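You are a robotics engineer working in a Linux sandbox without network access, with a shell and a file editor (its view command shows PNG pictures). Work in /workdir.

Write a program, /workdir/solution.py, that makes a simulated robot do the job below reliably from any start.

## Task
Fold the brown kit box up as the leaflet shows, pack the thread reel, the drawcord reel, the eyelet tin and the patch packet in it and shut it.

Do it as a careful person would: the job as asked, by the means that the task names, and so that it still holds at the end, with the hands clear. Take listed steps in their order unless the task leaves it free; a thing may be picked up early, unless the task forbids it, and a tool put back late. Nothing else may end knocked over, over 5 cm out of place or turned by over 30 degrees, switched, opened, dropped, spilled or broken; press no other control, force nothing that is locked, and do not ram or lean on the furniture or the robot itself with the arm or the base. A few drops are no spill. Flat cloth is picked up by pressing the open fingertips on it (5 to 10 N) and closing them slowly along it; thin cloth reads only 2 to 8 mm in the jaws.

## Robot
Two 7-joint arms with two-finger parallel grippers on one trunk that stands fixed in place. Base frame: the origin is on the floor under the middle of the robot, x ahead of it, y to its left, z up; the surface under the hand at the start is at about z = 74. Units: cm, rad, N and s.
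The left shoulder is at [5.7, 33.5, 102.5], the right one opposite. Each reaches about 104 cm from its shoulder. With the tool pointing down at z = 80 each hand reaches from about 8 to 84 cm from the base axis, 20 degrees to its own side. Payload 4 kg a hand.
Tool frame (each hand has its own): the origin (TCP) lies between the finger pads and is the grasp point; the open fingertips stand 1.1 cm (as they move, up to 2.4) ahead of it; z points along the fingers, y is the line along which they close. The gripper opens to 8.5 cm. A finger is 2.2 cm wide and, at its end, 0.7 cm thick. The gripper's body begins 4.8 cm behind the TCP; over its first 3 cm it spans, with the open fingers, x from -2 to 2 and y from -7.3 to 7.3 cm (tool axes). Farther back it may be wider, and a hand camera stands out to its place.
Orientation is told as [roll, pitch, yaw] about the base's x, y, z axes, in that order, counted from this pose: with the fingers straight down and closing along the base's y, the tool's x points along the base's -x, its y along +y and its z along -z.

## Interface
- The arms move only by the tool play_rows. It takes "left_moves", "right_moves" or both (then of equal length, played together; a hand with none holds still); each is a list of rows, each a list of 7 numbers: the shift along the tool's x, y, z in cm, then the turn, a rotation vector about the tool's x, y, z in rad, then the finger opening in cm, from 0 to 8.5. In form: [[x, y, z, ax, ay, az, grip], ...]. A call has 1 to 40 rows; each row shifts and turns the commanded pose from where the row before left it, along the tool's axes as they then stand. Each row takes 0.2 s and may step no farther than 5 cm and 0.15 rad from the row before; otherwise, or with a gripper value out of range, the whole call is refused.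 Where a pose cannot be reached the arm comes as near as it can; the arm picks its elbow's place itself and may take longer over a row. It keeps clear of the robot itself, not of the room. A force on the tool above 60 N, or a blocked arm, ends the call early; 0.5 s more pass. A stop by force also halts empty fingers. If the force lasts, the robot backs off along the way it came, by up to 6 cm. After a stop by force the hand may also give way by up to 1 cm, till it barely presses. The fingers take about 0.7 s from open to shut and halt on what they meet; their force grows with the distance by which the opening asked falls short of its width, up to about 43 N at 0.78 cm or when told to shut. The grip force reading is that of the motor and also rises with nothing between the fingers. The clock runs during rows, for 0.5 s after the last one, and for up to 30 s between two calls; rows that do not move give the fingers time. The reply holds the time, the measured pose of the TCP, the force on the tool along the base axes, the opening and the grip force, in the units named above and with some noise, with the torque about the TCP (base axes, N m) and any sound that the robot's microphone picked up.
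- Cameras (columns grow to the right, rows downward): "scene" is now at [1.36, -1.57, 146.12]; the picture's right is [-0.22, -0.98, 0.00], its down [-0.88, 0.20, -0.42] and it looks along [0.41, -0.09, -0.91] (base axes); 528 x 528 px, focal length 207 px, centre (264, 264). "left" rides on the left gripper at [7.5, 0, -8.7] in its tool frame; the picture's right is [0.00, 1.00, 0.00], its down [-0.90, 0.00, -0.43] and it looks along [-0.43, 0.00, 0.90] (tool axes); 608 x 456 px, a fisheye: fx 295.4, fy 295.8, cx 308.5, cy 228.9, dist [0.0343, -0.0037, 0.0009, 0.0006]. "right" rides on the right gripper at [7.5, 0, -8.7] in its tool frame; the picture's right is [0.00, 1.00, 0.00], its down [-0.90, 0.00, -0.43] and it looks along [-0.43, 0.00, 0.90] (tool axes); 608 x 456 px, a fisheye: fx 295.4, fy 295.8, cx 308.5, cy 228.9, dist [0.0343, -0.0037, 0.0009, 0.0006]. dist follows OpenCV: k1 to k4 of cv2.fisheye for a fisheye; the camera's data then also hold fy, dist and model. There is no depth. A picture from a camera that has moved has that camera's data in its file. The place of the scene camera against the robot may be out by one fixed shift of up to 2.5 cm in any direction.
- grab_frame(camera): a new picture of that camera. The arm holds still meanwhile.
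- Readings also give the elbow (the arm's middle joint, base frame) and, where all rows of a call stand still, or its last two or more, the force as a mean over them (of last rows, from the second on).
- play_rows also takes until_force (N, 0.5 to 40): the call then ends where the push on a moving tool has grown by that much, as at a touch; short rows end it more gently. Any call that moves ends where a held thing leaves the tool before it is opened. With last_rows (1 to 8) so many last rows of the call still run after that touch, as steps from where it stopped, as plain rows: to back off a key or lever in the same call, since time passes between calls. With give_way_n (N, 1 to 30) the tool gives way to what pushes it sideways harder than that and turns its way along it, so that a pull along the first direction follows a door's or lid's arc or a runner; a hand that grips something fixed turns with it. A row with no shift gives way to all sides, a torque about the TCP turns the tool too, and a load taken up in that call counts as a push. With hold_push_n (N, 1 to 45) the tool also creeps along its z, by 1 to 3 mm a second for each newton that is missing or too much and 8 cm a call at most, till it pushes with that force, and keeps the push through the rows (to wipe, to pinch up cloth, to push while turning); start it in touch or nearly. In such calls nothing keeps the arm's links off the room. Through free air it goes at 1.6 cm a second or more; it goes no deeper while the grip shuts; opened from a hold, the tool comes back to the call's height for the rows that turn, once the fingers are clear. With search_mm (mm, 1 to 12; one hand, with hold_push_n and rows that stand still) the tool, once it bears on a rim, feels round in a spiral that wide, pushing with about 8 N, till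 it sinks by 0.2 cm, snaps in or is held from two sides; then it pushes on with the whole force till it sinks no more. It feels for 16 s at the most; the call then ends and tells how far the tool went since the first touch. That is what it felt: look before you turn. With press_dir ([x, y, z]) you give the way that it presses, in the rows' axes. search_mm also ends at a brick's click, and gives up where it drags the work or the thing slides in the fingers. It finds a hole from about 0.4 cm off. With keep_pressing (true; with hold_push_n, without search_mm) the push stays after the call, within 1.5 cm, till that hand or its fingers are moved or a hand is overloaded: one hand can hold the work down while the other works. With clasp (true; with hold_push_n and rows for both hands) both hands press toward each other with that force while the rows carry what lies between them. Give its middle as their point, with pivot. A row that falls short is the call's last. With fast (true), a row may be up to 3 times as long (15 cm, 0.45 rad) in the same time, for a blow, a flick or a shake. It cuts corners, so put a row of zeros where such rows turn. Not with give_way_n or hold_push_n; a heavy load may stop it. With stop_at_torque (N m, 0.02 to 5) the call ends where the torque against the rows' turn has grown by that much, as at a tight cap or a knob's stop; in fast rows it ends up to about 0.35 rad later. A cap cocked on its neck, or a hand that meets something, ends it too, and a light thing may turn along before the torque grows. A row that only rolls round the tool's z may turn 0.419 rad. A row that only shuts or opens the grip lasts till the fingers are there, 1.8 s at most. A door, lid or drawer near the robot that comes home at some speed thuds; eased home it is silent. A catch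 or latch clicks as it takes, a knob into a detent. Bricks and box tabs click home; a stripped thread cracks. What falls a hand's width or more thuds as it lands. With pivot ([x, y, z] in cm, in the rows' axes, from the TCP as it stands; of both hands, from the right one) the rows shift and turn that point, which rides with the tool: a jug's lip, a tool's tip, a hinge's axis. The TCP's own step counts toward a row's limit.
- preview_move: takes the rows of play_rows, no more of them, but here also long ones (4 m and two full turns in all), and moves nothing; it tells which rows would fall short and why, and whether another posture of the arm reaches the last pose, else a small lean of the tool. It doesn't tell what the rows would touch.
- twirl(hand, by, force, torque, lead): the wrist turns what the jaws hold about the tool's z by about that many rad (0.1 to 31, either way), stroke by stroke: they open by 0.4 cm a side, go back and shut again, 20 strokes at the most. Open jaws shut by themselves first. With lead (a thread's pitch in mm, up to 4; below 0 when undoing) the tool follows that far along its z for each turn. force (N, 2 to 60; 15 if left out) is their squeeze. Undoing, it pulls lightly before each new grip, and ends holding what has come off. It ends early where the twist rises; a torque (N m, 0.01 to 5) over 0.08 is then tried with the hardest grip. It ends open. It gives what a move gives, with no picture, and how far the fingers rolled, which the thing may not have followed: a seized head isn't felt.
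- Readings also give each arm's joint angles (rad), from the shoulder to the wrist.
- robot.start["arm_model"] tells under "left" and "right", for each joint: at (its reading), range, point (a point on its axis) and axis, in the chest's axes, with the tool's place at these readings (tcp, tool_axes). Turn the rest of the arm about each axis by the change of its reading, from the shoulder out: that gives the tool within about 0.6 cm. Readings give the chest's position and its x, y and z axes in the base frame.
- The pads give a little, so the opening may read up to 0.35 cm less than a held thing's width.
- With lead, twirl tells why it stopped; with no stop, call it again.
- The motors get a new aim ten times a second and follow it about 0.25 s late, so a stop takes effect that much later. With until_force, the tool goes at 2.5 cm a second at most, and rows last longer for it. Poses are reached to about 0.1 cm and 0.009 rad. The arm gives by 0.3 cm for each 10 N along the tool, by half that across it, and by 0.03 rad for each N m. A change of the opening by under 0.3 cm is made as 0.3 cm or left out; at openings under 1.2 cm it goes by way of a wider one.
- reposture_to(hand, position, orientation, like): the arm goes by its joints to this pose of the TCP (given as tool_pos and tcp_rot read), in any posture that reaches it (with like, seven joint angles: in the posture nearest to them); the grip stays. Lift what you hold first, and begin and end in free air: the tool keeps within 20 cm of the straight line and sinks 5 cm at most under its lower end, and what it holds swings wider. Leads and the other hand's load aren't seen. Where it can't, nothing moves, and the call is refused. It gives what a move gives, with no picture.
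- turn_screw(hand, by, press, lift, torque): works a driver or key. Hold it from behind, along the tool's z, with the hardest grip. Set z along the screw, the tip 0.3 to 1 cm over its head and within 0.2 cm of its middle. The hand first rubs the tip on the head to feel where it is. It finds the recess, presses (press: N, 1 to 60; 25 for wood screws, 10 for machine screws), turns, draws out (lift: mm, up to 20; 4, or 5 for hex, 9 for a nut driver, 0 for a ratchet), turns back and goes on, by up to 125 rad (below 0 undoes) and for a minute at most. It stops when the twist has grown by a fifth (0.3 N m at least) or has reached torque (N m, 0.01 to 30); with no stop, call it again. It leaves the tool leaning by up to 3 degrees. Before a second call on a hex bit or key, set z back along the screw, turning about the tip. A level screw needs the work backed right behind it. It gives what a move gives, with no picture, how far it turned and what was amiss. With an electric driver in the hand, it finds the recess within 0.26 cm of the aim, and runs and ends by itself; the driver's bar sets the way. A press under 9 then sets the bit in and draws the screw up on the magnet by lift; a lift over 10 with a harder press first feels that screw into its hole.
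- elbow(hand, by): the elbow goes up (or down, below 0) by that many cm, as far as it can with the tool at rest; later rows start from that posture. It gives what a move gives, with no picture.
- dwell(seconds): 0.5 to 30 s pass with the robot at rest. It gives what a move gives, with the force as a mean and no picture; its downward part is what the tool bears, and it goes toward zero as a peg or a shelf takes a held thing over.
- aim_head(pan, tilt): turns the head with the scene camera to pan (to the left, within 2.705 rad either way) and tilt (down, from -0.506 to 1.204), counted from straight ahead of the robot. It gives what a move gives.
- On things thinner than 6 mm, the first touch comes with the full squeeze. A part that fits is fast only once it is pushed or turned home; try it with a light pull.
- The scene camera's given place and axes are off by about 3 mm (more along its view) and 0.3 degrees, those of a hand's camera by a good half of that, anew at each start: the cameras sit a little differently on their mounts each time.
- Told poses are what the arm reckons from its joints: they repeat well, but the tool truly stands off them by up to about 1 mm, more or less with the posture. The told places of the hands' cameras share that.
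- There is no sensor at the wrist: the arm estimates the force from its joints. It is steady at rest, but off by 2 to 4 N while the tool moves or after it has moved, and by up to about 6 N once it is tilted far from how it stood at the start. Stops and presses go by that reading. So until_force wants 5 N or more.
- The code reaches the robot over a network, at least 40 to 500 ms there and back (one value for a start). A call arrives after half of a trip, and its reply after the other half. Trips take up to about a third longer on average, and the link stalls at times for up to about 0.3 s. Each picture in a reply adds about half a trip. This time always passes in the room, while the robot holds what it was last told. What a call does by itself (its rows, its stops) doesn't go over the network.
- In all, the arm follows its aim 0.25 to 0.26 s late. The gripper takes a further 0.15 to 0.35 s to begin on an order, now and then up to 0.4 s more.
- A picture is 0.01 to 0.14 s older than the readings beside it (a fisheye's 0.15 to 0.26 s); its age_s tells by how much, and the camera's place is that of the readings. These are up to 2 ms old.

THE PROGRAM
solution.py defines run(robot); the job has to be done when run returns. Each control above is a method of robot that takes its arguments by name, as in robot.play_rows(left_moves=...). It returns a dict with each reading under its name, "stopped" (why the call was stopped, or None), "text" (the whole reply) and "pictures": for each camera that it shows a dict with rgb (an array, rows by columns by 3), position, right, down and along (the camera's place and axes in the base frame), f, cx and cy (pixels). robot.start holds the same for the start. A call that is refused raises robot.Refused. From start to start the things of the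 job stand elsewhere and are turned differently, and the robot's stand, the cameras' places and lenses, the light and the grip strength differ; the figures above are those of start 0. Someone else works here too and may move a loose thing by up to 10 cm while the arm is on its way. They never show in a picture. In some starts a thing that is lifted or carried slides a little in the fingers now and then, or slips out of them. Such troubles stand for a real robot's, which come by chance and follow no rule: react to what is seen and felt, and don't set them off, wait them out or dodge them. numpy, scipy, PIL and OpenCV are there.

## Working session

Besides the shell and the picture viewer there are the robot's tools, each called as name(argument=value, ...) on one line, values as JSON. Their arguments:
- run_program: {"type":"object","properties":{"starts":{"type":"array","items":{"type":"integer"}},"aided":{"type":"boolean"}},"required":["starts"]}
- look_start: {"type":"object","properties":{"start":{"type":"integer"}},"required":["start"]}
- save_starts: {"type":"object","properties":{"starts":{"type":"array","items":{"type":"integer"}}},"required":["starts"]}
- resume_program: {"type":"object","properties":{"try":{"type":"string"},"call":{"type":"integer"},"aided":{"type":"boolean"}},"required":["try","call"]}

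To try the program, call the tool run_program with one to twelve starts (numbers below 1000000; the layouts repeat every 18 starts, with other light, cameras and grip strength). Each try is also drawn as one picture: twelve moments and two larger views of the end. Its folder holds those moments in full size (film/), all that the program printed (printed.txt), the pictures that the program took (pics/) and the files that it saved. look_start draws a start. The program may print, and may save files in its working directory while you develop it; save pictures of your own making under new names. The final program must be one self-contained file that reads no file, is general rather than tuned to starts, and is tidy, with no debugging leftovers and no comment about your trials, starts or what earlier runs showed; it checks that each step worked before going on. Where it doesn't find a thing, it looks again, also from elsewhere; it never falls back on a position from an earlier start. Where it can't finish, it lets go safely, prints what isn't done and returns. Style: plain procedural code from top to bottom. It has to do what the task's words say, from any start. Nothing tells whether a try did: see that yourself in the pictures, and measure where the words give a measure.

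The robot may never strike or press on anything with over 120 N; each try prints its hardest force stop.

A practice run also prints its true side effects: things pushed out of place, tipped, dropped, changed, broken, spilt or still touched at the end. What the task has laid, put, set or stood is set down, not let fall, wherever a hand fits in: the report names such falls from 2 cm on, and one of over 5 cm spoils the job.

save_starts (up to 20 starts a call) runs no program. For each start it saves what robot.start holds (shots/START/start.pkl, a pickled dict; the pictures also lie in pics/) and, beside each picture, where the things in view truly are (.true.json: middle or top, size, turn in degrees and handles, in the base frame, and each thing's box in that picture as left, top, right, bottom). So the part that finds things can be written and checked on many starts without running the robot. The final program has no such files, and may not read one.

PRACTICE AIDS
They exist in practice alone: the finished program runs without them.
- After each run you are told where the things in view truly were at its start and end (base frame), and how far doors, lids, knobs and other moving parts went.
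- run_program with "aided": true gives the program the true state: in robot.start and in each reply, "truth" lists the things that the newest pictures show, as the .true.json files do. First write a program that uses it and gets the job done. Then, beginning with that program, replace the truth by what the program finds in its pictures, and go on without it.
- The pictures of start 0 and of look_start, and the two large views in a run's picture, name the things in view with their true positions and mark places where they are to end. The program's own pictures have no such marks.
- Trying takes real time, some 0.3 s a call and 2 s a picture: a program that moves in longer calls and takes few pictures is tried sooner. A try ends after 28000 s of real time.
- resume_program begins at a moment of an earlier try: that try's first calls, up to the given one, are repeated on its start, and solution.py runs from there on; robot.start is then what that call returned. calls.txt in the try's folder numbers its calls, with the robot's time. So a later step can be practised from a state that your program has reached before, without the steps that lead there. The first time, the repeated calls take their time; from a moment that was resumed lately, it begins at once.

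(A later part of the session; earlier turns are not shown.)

```bash
cd /workdir && ls dev src runs | head -100
```

```text
dev:
build.sh
exp.py
exp_close.py
exp_lid.py
exp_lock037.py
exp_tmp.py
hooks.py
last.sh
lib0.py
lib1.py
m0.png
m1.png
mont.py
offline.py
rect019.png
rect021.png
rect023.png
t1.py
t2.py
t3.py
t4.py
va.png
vb.png
vis.py

runs:
002_start6
003_start1
004_start6
005_start6
006_start2
007_start2
008_start2
009_start2
010_start2
011_start2
012_start2
013_start2
014_start2
015_start2
016_start2
017_start2
018_start2
019_start2
020_start2
021_start2
022_start2
023_start2
024_start2
025_start2
026_start2
027_start2
028_start2
029_start2
030_start2
031_start2
032_start2
033_start2
034_start2
035_start2
036_start2
037_start2
038_start2
039_start2
040_start2
041_start2
042_start2
043_start2
044_start2
045_start2
046_start2

src:
a_head.py
b_arm.py
c_move.py
f_fold.py
```

```bash
cd /workdir && cat src/a_head.py src/b_arm.py src/c_move.py
```

```text
"""Fold the kit box up as its leaflet shows, pack the four sewing things in it and shut it.

Lengths are in cm, angles in degrees unless they are joint angles. The box frame has its origin on
the table under the middle of the box's floor, with Y toward the front wall and Z up.
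"""
import cv2
import numpy as np
from scipy.optimize import least_squares
from scipy.spatial.transform import Rotation

HANDS = ("left", "right")
UP = np.array([0.0, 0.0, 1.0])
TOOL_DOWN = np.diag([-1.0, 1.0, -1.0])

# What the program knows at the moment: the last readings, the aims of the hands, the things seen.
world = {}


class Failed(Exception):
    """A step could not be done."""


# ---------------------------------------------------------------------------- geometry

def turn(axis, degrees):
    return Rotation.from_rotvec(np.radians(degrees) * np.asarray(axis, float)).as_matrix()


def unit(v):
    return np.asarray(v, float) / np.linalg.norm(v, axis=-1, keepdims=True)


def cos(degrees):
    return np.cos(np.radians(degrees))


def sin(degrees):
    return np.sin(np.radians(degrees))


def box_axes(box=None):
    return turn(UP, (world["box"] if box is None else box)[2])


def from_box(points, box=None):
    """Box frame to base frame; a box pose is (x, y, yaw)."""
    box = world["box"] if box is None else box
    return np.asarray(points, float) @ box_axes(box).T + [box[0], box[1], world["table"]]


def to_box(points):
    return (np.asarray(points, float) - from_box([0, 0, 0])) @ box_axes()


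def attitude(camera_side, lean_x=0.0, lean_y=0.0):
    """Tool axes with the fingers down, the hand camera toward the given bearing, and the wrist
    leaning toward +X and +Y by the given angles."""
    return turn([1, 0, 0], -lean_y) @ turn([0, 1, 0], lean_x) @ turn(UP, camera_side - 180) @ TOOL_DOWN


def tip_reach(opening):
    """How far the fingertips stand ahead of the TCP."""
    return float(np.interp(opening, [0, 2, 4, 6, 7.3, 8.5], [2.43, 2.45, 2.28, 1.92, 1.55, 1.11]))


def tip_pose(point, axes, opening=0.0, spot=(0, 0, 0)):
    """The pose that puts a spot of the fingers (tool axes, from the middle of the tips) on a point.
    Point and axes are in the box frame; a pose is (TCP, tool axes, opening) in the base frame."""
    axes = box_axes() @ axes
    return from_box(point) - axes @ (np.asarray(spot, float) + UP * tip_reach(opening)), axes, opening


def shifted(pose, by, opening=None):
    return pose[0] + np.asarray(by, float), pose[1], pose[2] if opening is None else opening


# ---------------------------------------------------------------------------- model of the arms

def other(hand):
    return HANDS[hand == "left"]


def joints(hand):
    return np.array(world["now"][hand + "_joint angles"], float)


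def forward(hand, q):
    """For each row of joint angles: the joints' points and axes, the TCP and the tool axes."""
    model = world["arms"][hand]
    axes, shift = np.tile(world["chest axes"], (len(q), 1, 1)), np.tile(world["chest"], (len(q), 1))
    points, directions = [], []
    for j in range(7):
        point = axes @ model["point"][j] + shift
        direction = axes @ unit(model["axis"][j])
        step = Rotation.from_rotvec(direction * (q[:, j:j + 1] - model["at"][j])).as_matrix()
        axes, shift = step @ axes, np.einsum("nij,nj->ni", step, shift - point) + point
        points.append(point)
        directions.append(direction)
    tool_axes = axes @ np.array(model["tool_axes"]).T
    return np.stack(points, 1), np.stack(directions, 1), axes @ model["tcp"] + shift, tool_axes


def inverse(hand, tcp, axes, swing, q=None):
    """Joint angles for each pose, with the elbow up and swung sideways by `swing` cm.
    Also tells by how much each pose is missed."""
    shoulder = forward(hand, joints(hand)[None])[0][0, 1]
    reach = tcp - 31.0 * axes[:, :, 2] - shoulder
    sideways = unit(np.cross(UP, reach))
    if q is None:
        q = np.tile([0.0, 0.4, 0.0, 1.6, 0.0, 1.1, 0.0], (len(tcp), 1))
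        for j, now, wanted in ((0, lambda f: f[0][:, 5] - shoulder, reach), (6, lambda f: f[3][:, :, 0], axes[:, :, 0])):
            found = forward(hand, q)
            axis, start = found[1][:, j], now(found)
            start = start - axis * (start * axis).sum(1, keepdims=True)
            q[:, j] += np.arctan2((np.cross(start, wanted) * axis).sum(1), (start * wanted).sum(1))
    for _ in range(25):
        points, directions, got, got_axes = forward(hand, q)
        error = np.hstack([tcp - got, 25 * Rotation.from_matrix(axes @ got_axes.transpose(0, 2, 1)).as_rotvec(),
                           0.3 * (swing - ((points[:, 3] - shoulder) * sideways).sum(1))[:, None]])
        if np.abs(error).max() < 0.02:
            break
        elbow = (np.cross(directions, points[:, 3:4] - points) * sideways[:, None]).sum(2) * (np.arange(7) < 3)
        slope = np.concatenate([np.cross(directions, got[:, None] - points), 25 * directions, 0.3 * elbow[..., None]], 2)
        step = np.linalg.solve(slope @ slope.transpose(0, 2, 1) + 2.0 * np.eye(7), slope @ error[..., None])[..., 0]
        q = q + step * np.minimum(1, 0.4 / (np.abs(step).max(1, keepdims=True) + 1e-9))
    return q, np.linalg.norm(error[:, :6], axis=1)


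def hand_balls(opening):
    """Balls (x, y, z, radius in the tool frame) that cover the gripper and its cameras."""
    half, tip = opening / 2, tip_reach(opening)
    balls = [[0, 0, -7.5, 3.0], [0, 0, -12.5, 4.4], [0, 0, -17.5, 4.4], [-3.8, 0, -10.1, 2.8], [7.9, 0, -9.7, 2.4],
             [5, 0, -11.3, 1.5], [6, 0, -16, 2.7], [6, 3, -16, 2.5], [6, -3, -16, 2.5]]
    for side in (1, -1):
        balls += [[0, side * (half + 0.4), tip - 0.9, 1.2], [0, side * (half + 0.5), tip - 2.7, 1.3],
                  [0, side * (half + 1.6), tip - 5.0, 1.9], [0, side * (3.6 + 0.6 * half), tip - 7.0, 2.0],
                  [0, side * (5.0 + 0.35 * half), -6.3 - 0.45 * half, 2.0]]
    return np.array(balls, float)


def arm_balls(hand, q, opening):
    """For each row of joint angles, the middles of the balls that cover arm and hand; and their radii."""
    points, _, tcp, axes = forward(hand, q)
    local = hand_balls(opening)
    middles, radii = [tcp[:, None] + local[:, :3] @ axes.transpose(0, 2, 1)], [local[:, 3]]
    for a, b, sizes in ((0, 1, [6.5, 6.5]), (1, 3, [8.5, 7.5, 6.5, 6.5, 6.5, 7.5, 8.5]),
                        (3, 5, [8.5, 7.0, 6.0, 6.0, 6.5, 7.5]), (5, 6, [7.5, 6.0, 5.0])):
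        share = np.linspace(0, 1 if b < 6 else 0.6, len(sizes))[None, :, None]
        middles.append(points[:, a:a + 1] * (1 - share) + points[:, b:b + 1] * share)
        radii.append(sizes)
    return np.concatenate(middles, 1), np.concatenate(radii)


def room_gap(middles, radii):
    """The least gap between the balls and the leaflet, the robot's mast or the things on the table."""
    gaps = [np.hypot(middles[..., 0] + 3, middles[..., 1]) - 9.0 - radii]
    if "leaflet" in world:
        foot, axes, size = world["leaflet"]
        local = (middles - foot) @ axes
        gaps.append(np.linalg.norm(local - np.clip(local, size[0], size[1]), axis=-1) - radii)
    for place in world.get("standing", []):
        gaps.append(np.linalg.norm(middles - place, axis=-1) - 2.0 - radii)
    return np.min(gaps, axis=(0, -1))


def postures(hand, options):
    """Work out each option, a list of poses, with several swings of the elbow. Gives, for each such
    way, the option's number, the joint angles at its first pose, the balls that it sweeps with their
    radii, and its margin in cm to the ends of the joints and to the room."""
    swings = np.array([0.0, 12.0, -12.0])
    index, swing = np.repeat(np.arange(len(options)), len(swings)), np.tile(swings, len(options))
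    limits = np.array(world["arms"][hand]["range"])
    limits[3, 0] = 0.45
    q, first, margin, swept, sizes = None, None, np.full(len(index), 9.0), [], []
    for k in range(len(options[0])):
        tcp, axes = (np.array([options[i][k][part] for i in index]) for part in (0, 1))
        q, missed = inverse(hand, tcp, axes, swing, q)
        if first is None:
            first = q = (q + np.pi) % (2 * np.pi) - np.pi
        middles, radii = arm_balls(hand, q, options[0][k][2])
        to_limit = 15 * np.minimum(q - limits[:, 0], limits[:, 1] - q).min(1)
        margin = np.min([margin, to_limit, room_gap(middles, radii), np.where(missed > 0.3, -missed, 9.0)], axis=0)
        swept.append(middles)
        sizes.append(radii)
    return index, first, np.concatenate(swept, 1), np.concatenate(sizes), margin - 0.02 * np.abs(swing)


def ball_gap(middles, radii, other_middles, other_radii):
    """The least gap between each set of balls and one other set."""
    squares = (middles ** 2).sum(-1)[..., None] + (other_middles ** 2).sum(-1) - 2 * middles @ other_middles.T
    return (np.sqrt(np.maximum(squares, 0)) - radii[:, None] - other_radii).min((-1, -2))


def best_way(hand, options, enough=3.0):
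    """The option with the most room beside the other arm as it stands; among those with enough
    room the earliest. Gives its number, its first joint angles and its margin."""
    index, q, middles, radii, margin = postures(hand, options)
    beside, sizes = arm_balls(other(hand), joints(other(hand))[None], world["aim"][other(hand)][2])
    margin = np.minimum(margin, ball_gap(middles, radii, beside[0], sizes))
    best = np.argmax(np.minimum(margin, enough) + 0.01 * margin - 0.3 * index / len(options))
    return index[best], q[best], margin[best]


def best_pair(hand, options, other_options, enough=3.0):
    """Like best_way, for the options of one hand together with those of the other."""
    ways = postures(hand, options), postures(other(hand), other_options)
    merit = [np.minimum(w[4], enough) - 0.3 * w[0] / (w[0].max() + 1) for w in ways]
    mine, theirs = (np.argsort(-m)[:40] for m in merit)
    best = None
    for j in theirs:
        gap = ball_gap(ways[0][2][mine], ways[0][3], ways[1][2][j], ways[1][3])
        margin = np.minimum(np.minimum(ways[0][4][mine], ways[1][4][j]), gap)
        score = np.minimum(margin, enough) + 0.01 * margin + 0.5 * (merit[0][mine] + merit[1][j])
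        i = np.argmax(score)
        if best is None or score[i] > best[0]:
            best = score[i], (ways[0][0][mine[i]], ways[0][1][mine[i]]), (ways[1][0][j], ways[1][1][j]), margin[i]
    return best[1:]


# ---------------------------------------------------------------------------- moving

def call(control, **arguments):
    reply = getattr(world["robot"], control)(**arguments)
    if "left_tool_pos" in reply:
        world["now"] = reply
    return reply


def measured(hand):
    now = world["now"]
    axes = Rotation.from_euler("xyz", now[hand + "_tcp_rot"]).as_matrix() @ TOOL_DOWN
    return np.array(now[hand + "_tool_pos"], float), axes, now[hand + "_opening"]


def aim(hand):
    return world["aim"][hand]


def aim_where_it_is(hand):
    world["aim"][hand] = measured(hand)[:2] + (aim(hand)[2],)


def force(hand):
    return np.array(world["now"][hand + "_force"], float)


def fingertips(hand):
    """The middle of the fingertips, in the box frame."""
    tcp, axes, opening = measured(hand)
    return to_box(tcp + axes[:, 2] * tip_reach(opening))


def move(hand, *poses, step=3.0, rest=0, **options):
    """Go through the poses in straight lines, then stand still for `rest` rows.
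    True if a touch that was asked for ended the move."""
    rows, passed = [], []
    tcp, axes, _ = aim(hand)
    for goal, goal_axes, opening in poses:
        spin = Rotation.from_matrix(axes.T @ goal_axes).as_rotvec()
        count = int(np.ceil(max(np.linalg.norm(goal - tcp) / step, np.linalg.norm(spin) / 0.12, 1e-3)))
        stride = (goal - tcp) / count
        for _ in range(count):
            rows.append([float(v) for v in (*(axes.T @ stride), *(spin / count), opening)])
            tcp, axes = tcp + stride, axes @ Rotation.from_rotvec(spin / count).as_matrix()
            passed.append((tcp, axes, opening))
    rows += [[0.0] * 6 + rows[-1][6:]] * rest
    passed += passed[-1:] * rest
    for first in range(0, len(rows), 40):
        reply = call("play_rows", **{hand + "_moves": rows[first:first + 40]}, **options)
        world["aim"][hand] = passed[:first + 40][-1]
        if reply["stopped"] or "hold_push_n" in options or "out of reach" in reply["text"]:
            aim_where_it_is(hand)
        if reply["stopped"] and "as much as was asked" in reply["stopped"]:
            return True
        if reply["stopped"]:
            raise Failed(f"the {hand} hand was stopped: {reply['stopped']}")
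        if "out of reach" in reply["text"]:
            raise Failed(f"the {hand} hand could not reach its place")
    return False


def set_opening(hand, opening):
    if abs(aim(hand)[2] - opening) > 0.01:
        move(hand, shifted(aim(hand), 0, opening), rest=2)


def rise(hand, height):
    """Go straight up until the fingertips are this high over the table, as far as the arm reaches."""
    missing = height - fingertips(hand)[2]
    if missing > 0.5:
        slack = measured(hand)[0], *aim(hand)[1:]
        move(hand, slack, shifted(slack, UP * missing), step=3.0)


def sweep_gap(hand, start, end, opening):
    """The least gap to the table's things, the room and the other arm while the joints go from start to end."""
    q = start + np.linspace(0, 1, 14)[:, None] * (end - start)
    middles, radii = arm_balls(hand, q, opening)
    beside, sizes = arm_balls(other(hand), joints(other(hand))[None], aim(other(hand))[2])
    gaps = np.minimum(room_gap(middles, radii), ball_gap(middles, radii, beside[0], sizes))
    gaps = np.minimum(gaps, (middles[..., 2] - radii).min(1) - world["table"] - 5.5)
    if "lid" in world:
        gaps = np.minimum(gaps, ball_gap(middles, radii, world["lid"], np.full(len(world["lid"]), 1.5)))
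    return gaps.min() - min(0.0, gaps[0] - 1.5, gaps[-1] - 1.5)


def home_pose(hand):
    side = 1 if hand == "left" else -1
    return np.array([42.0, 40.0 * side, world["table"] + 34.0]), attitude(0.0), 0.0


def travel(hand, pose, q):
    """Go through free air to a pose, in the posture q, by a detour if the direct way is too tight."""
    opening = min(aim(hand)[2], pose[2])
    set_opening(hand, opening)
    start, ways = joints(hand), [[]]
    if sweep_gap(hand, start, q, opening) < 1.4:
        here = measured(hand)
        for via in (shifted(here, 12 * UP), shifted(pose, 12 * UP), shifted(here, 24 * UP), shifted(pose, 24 * UP), home_pose(hand)):
            found, missed = inverse(hand, via[0][None], via[1][None], np.zeros(1))
            found = (found[0] + np.pi) % (2 * np.pi) - np.pi
            if missed[0] < 0.3 and (np.abs(found) < np.abs(world["arms"][hand]["range"]).max(1) - 0.05).all():
                ways.append([(via, found)])
        ways += [a + b for a in ways[1:] for b in ways[1:] if a is not b]

    def merit(way):
        stops = [start] + [stop[1] for stop in way] + [q]
        return min(1.4, *(sweep_gap(hand, a, b, opening) for a, b in zip(stops, stops[1:]))) - 0.1 * len(way)

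    for via, like in max(ways, key=merit) + [(pose, q)]:
        reply = call("reposture_to", hand=hand, position=via[0].tolist(), like=like.tolist(),
                     orientation=Rotation.from_matrix(via[1] @ TOOL_DOWN).as_euler("xyz").tolist())
        world["aim"][hand] = (via[0], via[1], opening)
        if reply["stopped"]:
            aim_where_it_is(hand)
            raise Failed(f"the {hand} arm was stopped: {reply['stopped']}")
    set_opening(hand, pose[2])


def park(hand):
    """Take the hand up and out to its own side."""
    rise(hand, 12.0)
    pose = home_pose(hand)
    if np.linalg.norm(measured(hand)[0] - pose[0]) > 3:
        travel(hand, pose, best_way(hand, [[pose]])[1])


def press_down(hand, newtons, brace=(0, 0, 0)):
    """Press down, a little slanted toward `brace` (box frame), and leave the push on.
    The arm is the spring: the farther it reaches out, the softer it is."""
    brace = box_axes() @ brace
    reach = np.linalg.norm((measured(hand)[0] - forward(hand, joints(hand)[None])[0][0, 1])[:2])
    for _ in range(5):
        felt, (tcp, axes, opening), there = force(hand), aim(hand), measured(hand)[0]
        goal = tcp - UP * (newtons - felt[2]) * reach / 1100
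        if felt[2] > 0.4 * newtons:
            goal = goal + brace * (0.2 * felt[2] + felt @ brace) / 16
        goal = there + (goal - there) * min(1.0, 3.0 / np.linalg.norm(goal - there))
        if np.linalg.norm(goal - tcp) < 0.17:
            return
        move(hand, (goal, axes, opening), step=0.6, rest=2)
```

```bash
cd /workdir && cat src/f_fold.py dev/hooks.py
```

```text
# ---------------------------------------------------------------------------- folding

X, Y = np.eye(3)[:2]
SHUT_FINGERS = np.array([[x, y * side, z] for x in (-1.1, 1.1) for side in (-1, 1)
                         for y, z in ((0.55, 0), (1.25, -0.6), (1.25, -3.0))])


def line(start, end):
    return list(np.linspace(start, end, 11))


def outward(hand):
    """The sign of Y on this hand's side of the box."""
    return 1 if hand == "left" else -1


def holding_options(hand, spots):
    """Ways to set the shut fingers on the card at one of the spots, leaning toward the hand's own side."""
    leans = [(0, 25), (0, 15), (0, 35), (20, 15), (-20, 15), (20, 25), (-20, 25), (20, 35), (-20, 35), (0, 45), (-20, 45), (20, 45)]
    all_axes = [attitude(side, lean_x, lean_y * outward(hand)) for lean_x, lean_y in leans for side in (0, 90, 180, 270)]
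    balls, card = hand_balls(0.0), np.reshape(world.get("card", [0, 0, -50]), (-1, 3))

    def is_clear(spot, axes):
        middles = (balls[:, :3] - UP * tip_reach(0)) @ axes.T + [*spot, 0.4]
        return ball_gap(middles, balls[:, 3], card, np.zeros(len(card))) > 0.2

    return [[tip_pose([*spot, z], axes) for z in (12.0, 1.3)] for spot in spots for axes in all_axes if is_clear(spot, axes)]


def take_places(hand, options, spots, newtons, brace=(0, 0, 0)):
    """The other hand holds the card down at one of the spots, and this one goes to the first pose of
    the option that has the most room beside it. Gives that option's number."""
    holder, holds = other(hand), holding_options(other(hand), spots)
    (number, q), (hold, hold_q), margin = best_pair(hand, options, holds)
    print('margin', margin, number, hold)
    if margin < 0:
        raise Failed("there is no room for both hands at the box")
    for each in HANDS:
        rise(each, 12.0)
    if sweep_gap(holder, joints(holder), hold_q, 0.0) < 1.4 or \
            ball_gap(*arm_balls(holder, hold_q[None], 0.0), *[a.squeeze() for a in arm_balls(hand, joints(hand)[None], aim(hand)[2])]) < 3:
        park(hand)
    travel(holder, holds[hold][0], hold_q)
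    move(holder, holds[hold][1])
    press_down(holder, newtons, brace)
    travel(hand, options[number][0], q)
    return number


def on_face(crease, flat, first, angle, radius, axes):
    """The pose in which the shut fingers lie against a flap's outer face, `radius` from its crease.
    Unfolded, the flap points along `flat`; it swings toward `first` and stands at `angle`."""
    normal = flat * sin(angle) - first * cos(angle)
    depth = 0.15 - (SHUT_FINGERS @ axes.T @ normal).min()
    return tip_pose(crease + radius * (flat * cos(angle) + first * sin(angle)) + depth * normal, axes)


def on_edge(crease, flat, length, angle, axes):
    """The pose in which the back of the upright fingers lies against the edge of a rising flap."""
    return tip_pose(crease + flat * (length * cos(angle) + 1.3) + UP * max(0.15, length * sin(angle) - 2.6), axes)


def scoop(hand, crease, flat, length, axes, squeeze, top=48):
    """Lift a flat flap by its edge: the fingertips, on the table, press against the edge and go up along its arc."""
    def at(out, z):
        return tip_pose(crease * [1, 1, 0] + flat * (out + 0.55) + UP * z, axes)

    move(hand, at(length + 0.8, 3.0), at(length + 0.8, 0.6))
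    move(hand, at(length + 0.8, -0.25), step=0.3, rest=2)
    floor = measured(hand)[0][2] - at(0, 0)[0][2] - 0.02
    move(hand, at(length + 0.8, floor), at(length - squeeze, floor), step=0.5, rest=2)
    arc = [at((length - squeeze) * cos(a), (length - squeeze / 2) * sin(a) + floor) for a in np.linspace(0, top, 13)[1:]]
    for k in range(0, 12, 4): move(hand, *arc[k:k+4], rest=2)
    move(hand, at(length + 1.0, length * sin(top)), step=1.5)


def hold(seconds):
    while seconds > 0:
        call("dwell", seconds=min(30, seconds))
        seconds -= 30


def fold_side(sign, squeezes=(1.3, 1.6, 1.9), overbend=168.0, seconds=6):
    """Raise a side wall and bend it past upright, so that it springs back to about upright."""
    hand, flat = "left" if sign < 0 else "right", sign * X
    choices = [(flat * 7.65 + Y * y * outward(hand) + 0.15 * UP, attitude(side)) for y in (1, 3, 5) for side in (90, 270)]
    options = [[shifted(on_edge(c, flat, 5.1, 0, a), 12 * UP), on_edge(c, flat, 5.1, 0, a), on_face(c, flat, UP, overbend, 3.4, a)] for c, a in choices]
    crease, axes = choices[take_places(hand, options, [(-sign * x, y * outward(hand)) for y in (0, -2) for x in (0, 1.5, 3)], 40, flat)]
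    for squeeze in squeezes:
        look()
        scoop(hand, crease, flat, 5.1, axes, squeeze)
        if angle_of("left side" if sign > 0 else "right side") > 8:
            break
    else:
        raise Failed("a side wall could not be lifted")
    move(hand, *[on_edge(crease, flat, 5.1, a, axes) for a in range(0, 90, 10)],
         *[on_face(crease, flat, UP, a, 3.4, axes) for a in np.linspace(90, overbend, 9)], step=1.0, rest=2)
    hold(seconds)
    move(hand, *[on_face(crease, flat, UP, a, 3.4, axes) for a in np.linspace(overbend, 60, 7)], step=1.5)
    world.setdefault("card", []).extend(line([sign * 7.8, -13.5, 5.1], [sign * 7.8, 13.5, 5.1]))


def fold_ears(end, overbend=162.0, seconds=4):
    """Swing both ears at one end of the box in, past square."""
    hand = "left" if end > 0 else "right"

    def path(sign, axes, angles):
        return [on_face(np.array([sign * 7.9, end * 7.82, 2.3]), end * Y, -sign * X, a, 3.7, axes) for a in angles]

    choices = [attitude(side) for side in (0, 90, 180, 270)]
    options = [[shifted(path(-1, a, [-45])[0], 9 * UP), *path(-1, a, (-45, 100, overbend)), *path(1, a, (-45, 100, overbend))] for a in choices]
    axes = choices[take_places(hand, options, [(0, -end * y) for y in (4, 2, 0)], 15)]
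    for sign in (-1, 1):
        look()
        start = path(sign, axes, [-45])[0]
        move(hand, shifted(start, 6 * UP), start)
        move(hand, *path(sign, axes, np.linspace(-45, overbend, 16)), step=1.2, rest=2)
        hold(seconds)
        move(hand, *path(sign, axes, np.linspace(overbend, 65, 8)), step=1.5)
        rise(hand, 8.5)
        if end < 0:
            print('before nudge', dev_state(True))
            nudge = [on_face(np.array([sign * 7.65, -5.5, 0.15]), sign * X, UP, a, 3.4, axes) for a in (60, 97)]
            move(hand, shifted(nudge[0], 6.5 * UP), nudge[0])
            move(hand, nudge[1], step=0.7, rest=2)
            move(hand, nudge[0], shifted(nudge[0], 6.5 * UP), step=2.0)
    world["card"] += line([-7.8, end * 7.4, 5.7], [7.8, end * 7.4, 5.7])


def fold_front(squeezes=(1.3, 1.6, 1.9)):
    """Raise the front wall and roll the inner wall over the ears, down until its tabs click into the floor."""
    hand, crease = "left", np.array([0, 8.15, 0.15])

    def rolled(angle, axes):
        hinge = crease + 5.1 * UP + 0.7 * (UP * cos(angle / 2) - Y * sin(angle / 2))
        return on_face(hinge, UP, -Y, angle, 3.3, turn(X, -np.interp(angle, [0, 60, 120, 175], [0, 20, 20, 0])) @ axes)

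    choices = [attitude(side) for side in (0, 180)]
    options = [[shifted(on_edge(crease, Y, 10.55, 0, a), 12 * UP), on_edge(crease, Y, 10.55, 0, a), rolled(100, a), rolled(150, a), rolled(180, a)] for a in choices]
    axes = choices[take_places(hand, options, [(0, -y) for y in (4, 3, 2)], 40, Y)]
    for squeeze in squeezes:
        look()
        scoop(hand, crease + 5.2 * Y, Y, 5.35, axes, squeeze, 54)
        if angle_of("front wall") + angle_of("wall top") + angle_of("inner wall") > 8:
            break
    else:
        raise Failed("the front wall could not be lifted")
    for a in (0, 30, 60): move(hand, *[on_edge(crease, Y, 10.55, b, axes) for b in (a, a + 10, a + 20, a + 30)], step=1.5, rest=2)
    for a in range(15, 196, 15):
        move(hand, rolled(a, axes), step=1.0, rest=2)
        if np.linalg.norm(force(hand)) > 25: raise Failed('jam')
    hold(2)
    move(hand, rolled(150, axes), step=1.0)
    rise(hand, 9)


def raise_back(squeezes=(0.3, 0.6, 1.0)):
    """Raise the back wall, with the lid on it, until it meets the ears."""
    hand, crease, length = "right", np.array([0, -8.15, 0.15]), 24.65
    choices = [attitude(side) for side in (0, 180)]
    options = [[shifted(on_edge(crease, -Y, length, 0, a), 12 * UP), *[on_edge(crease, -Y, length, b, a) for b in (0, 50, 100)]] for a in choices]
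    axes = choices[take_places(hand, options, [(0, y) for y in (3, 2, 1)], 20)]
    for squeeze in squeezes:
        look()
        scoop(hand, crease, -Y, length, axes, squeeze, 36)
        if angle_of("back wall") + angle_of("lid") + angle_of("lid flap") > 8:
            break
    else:
        raise Failed("the lid could not be lifted")
    move(hand, shifted(on_edge(crease, -Y, length, 0, axes), -box_axes() @ Y))
    for a in (0, 35, 70): move(hand, *[on_edge(crease, -Y, length, b, axes) for b in np.linspace(a, a + 35, 8)], step=2.0, rest=2)
    hold(8)
    move(hand, *[on_edge(crease, -Y, length, b, axes) for b in np.linspace(105, 35, 12)], step=3.0)

# ======== dev hooks
import json, time, traceback
np.set_printoptions(precision=2, suppress=True, linewidth=200)
DEV = {'T': {}, 'n': 0, 'fresh': set(), 'quiet': False}
SH={'right side':'Rs','left side':'Ls','right front ear':'Rfe','left front ear':'Lfe','right back ear':'Rbe','left back ear':'Lbe','front wall':'FW','wall top':'WT','inner wall':'IW','back wall':'BW','lid':'Lid','right lid wing':'Rw','left lid wing':'Lw','lid flap':'Fl'}
def dev_take(r):
    if 'truth' in r:
        DEV['fresh']=set()
        for t in r['truth']: DEV['T'][t['name']]=t; DEV['fresh'].add(t['name'])
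def dev_state(full=False):
    s=''; last=DEV.setdefault('ang',{})
    for n,k in SH.items():
        t=DEV['T'].get('brown kit box '+n)
        if t and (full or abs(t['now']-last.get(k,0))>0.7) and 'brown kit box '+n in DEV['fresh']: s+=f" {k}={t['now']:.0f}"; last[k]=t['now']
    b=DEV['T'].get('brown kit box')
    if b:
        v=np.array([*b['centre'],b['yaw']%360-180,b.get('tilt',0)])
        if full or np.abs(v-DEV.get('bv',0)).max()>0.11: s+=f" box={v}"; DEV['bv']=v
    return s
_call=call
def call(control, **a):
    t0=time.time()
    try: r=_call(control, **a)
    except Exception as e:
        DEV['n']+=1; print('#',DEV['n'],control,'RAISED',str(e)[:300]); raise
    DEV['n']+=1; dev_take(r)
    if DEV['quiet']: return r
    import sys
    f=sys._getframe(1); names=[]
    while f and f.f_code.co_name not in('run','_run'):
        if f.f_code.co_name not in('move','<lambda>'): names.append(f.f_code.co_name+(':%d'%f.f_lineno if len(names)==0 else ''))
        f=f.f_back
    h=a.get('hand') or ('left' if 'left_moves' in a else 'right' if 'right_moves' in a else None)
    s=f"#{DEV['n']} {'<'.join(names[:2])} "
    if h and 'box' in world and 'left_tool_pos' in r:
        s+=f"{h[0]}{np.round(fingertips(h),2)} F{np.round(force(h)@box_axes(),0)} w{r[h+'_opening']:.1f}"
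        if control=='reposture_to': s+=f" dq{np.abs(joints(h)-a['like']).max():.2f}"
    else: s+=control
    s+=dev_state()
    if r['stopped']: s+=' touch' if 'as much as was asked' in r['stopped'] else ' STOP '+r['stopped'][:150]
    for k in r:
        if k in('stopped','text','time','truth','pictures','arm_model') or k.startswith(('chest','head','left_','right_','stop')) or 'allow a turn' in k: continue
        s+=f' [{k}: {r[k]}]'
    for l in r.get('text','').split('\n'):
        if any(w in l.lower() for w in ('sound','click','heard','thud','microph')): s+=' <<'+l[:120]+'>>'
    print(s)
    return r
def true_box():
    b=DEV['T']['brown kit box']; yaw=b['yaw']%360-180
    P=[(DEV['T']['brown kit box '+n]['pivot'],p) for n,p in (('front wall',(0,8.15)),('back wall',(0,-8.15)),('left side',(7.65,0)),('right side',(-7.65,0))) if 'brown kit box '+n in DEV['fresh']]+[(b['centre'],(0,0))]
    A=np.array([p[0][:2] for p in P]); B=np.array([p[1] for p in P],float)
    ax=[DEV['T']['brown kit box '+n]['axis'] for n in ('front wall',) if 'brown kit box '+n in DEV['fresh']]
    if len(P)>=4:
        a=A-A.mean(0); c=B-B.mean(0); y2=np.degrees(np.arctan2((c[:,0]*a[:,1]-c[:,1]*a[:,0]).sum(),(a*c).sum())); yaw=0.5*yaw+0.5*y2
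    R=turn(UP,yaw)[:2,:2]
    return np.array([*(A-B@R.T).mean(0),yaw])
def dev_init(robot,n0=0):
    s=robot.start; DEV['n']=n0; dev_take(s)
    arms=s.get('arm_model') or ARMS0
    world.update({'robot':robot,'now':s,'arms':arms,'chest':np.array(s.get('chest position',[0,0,102.48])),'chest axes':np.array(s.get('chest axes',np.eye(3))).T,'table':74.0})
    world['aim']={h:measured(h)[:2]+(float(np.clip(round(s[h+'_opening'],1),0,8.5)),) for h in HANDS}
    if 'brown kit box' in DEV['T']: world['box']=true_box()
def true_leaflet(c,yaw):
    ax=turn(UP,yaw+90)@np.stack([[0,1,0],[sin(30),0,cos(30)],[cos(30),0,-sin(30)]],1)
    world['leaflet']=(np.array([c[0],c[1],74.])+turn(UP,yaw+90)@[-9.65,0,0],ax,np.array([[-21,0,0],[21,30.5,1.]]))
def snap(cam): return call('grab_frame',camera=cam)['pictures'][cam]
ARMS0={'left': {'at': [-0.04224, 0.55816, -0.63827, 1.43833, 0.33859, 1.25559, 2.51345], 'range': [[-3.05433, 3.05433], [-2.19911, 2.19911], [-3.05433, 3.05433], [0.03491, 2.53073], [-3.05433, 3.05433], [-2.04204, 2.04204], [-3.05433, 3.05433]], 'point': [[6.0, 33.0, -12.84], [5.98, 33.54, 0.0], [17.08, 34.65, 17.84], [27.92, 34.59, 35.89], [43.66, 22.42, 29.64], [51.8, 16.49, 26.36], [51.79, 16.48, 9.61]], 'axis': [[0.0, 0.0, -1.0], [-0.0423, 0.9991, 0.0], [0.5292, 0.0224, 0.8482], [0.4709, 0.8238, -0.3156], [0.7695, -0.5585, -0.3097], [0.5875, 0.8093, 0.0002], [0.0004, -0.0001, -1.0]], 'slides': [False, False, False, False, False, False, False], 'tcp': [51.8, 16.48, -4.59], 'tool_axes': [[-1.0, -0.0003, -0.0004], [-0.0003, 1.0, -0.0001], [0.0004, -0.0001, -1.0]]}, 'right': {'at': [-0.28152, 0.53739, -0.96237, 1.35263, 0.43546, 1.46957, 2.48727], 'range': [[-3.05433, 3.05433], [-2.19911, 2.19911], [-3.05433, 3.05433], [0.03491, 2.53073], [-3.05433, 3.05433], [-2.04204, 2.04204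], [-3.05433, 3.05433]], 'point': [[6.0, -33.0, -12.84], [5.85, -33.52, 0.0], [16.02, -37.12, 18.07], [26.03, -39.64, 36.41], [42.16, -26.54, 34.6], [50.51, -20.11, 33.55], [50.52, -20.08, 16.8]], 'axis': [[0.0, 0.0, 1.0], [0.2778, 0.9606, 0.0], [-0.4917, 0.1422, -0.8591], [-0.5183, 0.7449, 0.42], [-0.7895, -0.6056, 0.0997], [-0.6086, 0.7935, 0.0003], [-0.0009, -0.0011, 1.0]], 'slides': [False, False, False, False, False, False, False], 'tcp': [50.53, -20.06, 2.6], 'tool_axes': [[-1.0, 0.0001, -0.0009], [0.0001, 1.0, 0.0011], [0.0009, 0.0011, -1.0]]}}
def look(): world['box']=true_box()
def angle_of(n): return DEV['T']['brown kit box '+n]['now']
def rim():
    world['card']=line([-7.8,-8,5.1],[-7.8,8,5.1])+line([7.8,-8,5.1],[7.8,8,5.1])+line([-7.8,7.4,5.7],[7.8,7.4,5.7])+line([-7.8,-7.4,5.7],[7.8,-7.4,5.7])
def tab():
    f,w,i=[angle_of(n) for n in ('front wall','wall top','inner wall')]
    return np.round([f,w,i,8.15+5.1*cos(f)+.7*cos(f+w)+5.15*cos(f+w+i),.15+5.1*sin(f)+.7*sin(f+w)+5.15*sin(f+w+i)],2)
PIV={'front wall':(0,8.15),'back wall':(0,-8.15),'left side':(7.65,0),'right side':(-7.65,0),'lid':(0,-13.29),'lid flap':(0,-28.56),'left lid wing':(7.25,-20.92),'right lid wing':(-7.25,-20.92)}
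def true_box():
    P=[(DEV['T']['brown kit box '+n]['pivot'],p) for n,p in PIV.items() if 'brown kit box '+n in DEV['fresh']]
    P=[p for p in P if p[0][2]<74.6]
    A=np.array([p[0][:2] for p in P]); B=np.array([p[1] for p in P],float)
    if len(P)<2: print('look: too few',P); return world['box']
    a=A-A.mean(0); c=B-B.mean(0); yaw=np.degrees(np.arctan2((c[:,0]*a[:,1]-c[:,1]*a[:,0]).sum(),(a*c).sum()))
    R=turn(UP,yaw)[:2,:2]
    return np.array([*(A-B@R.T).mean(0),yaw])
```

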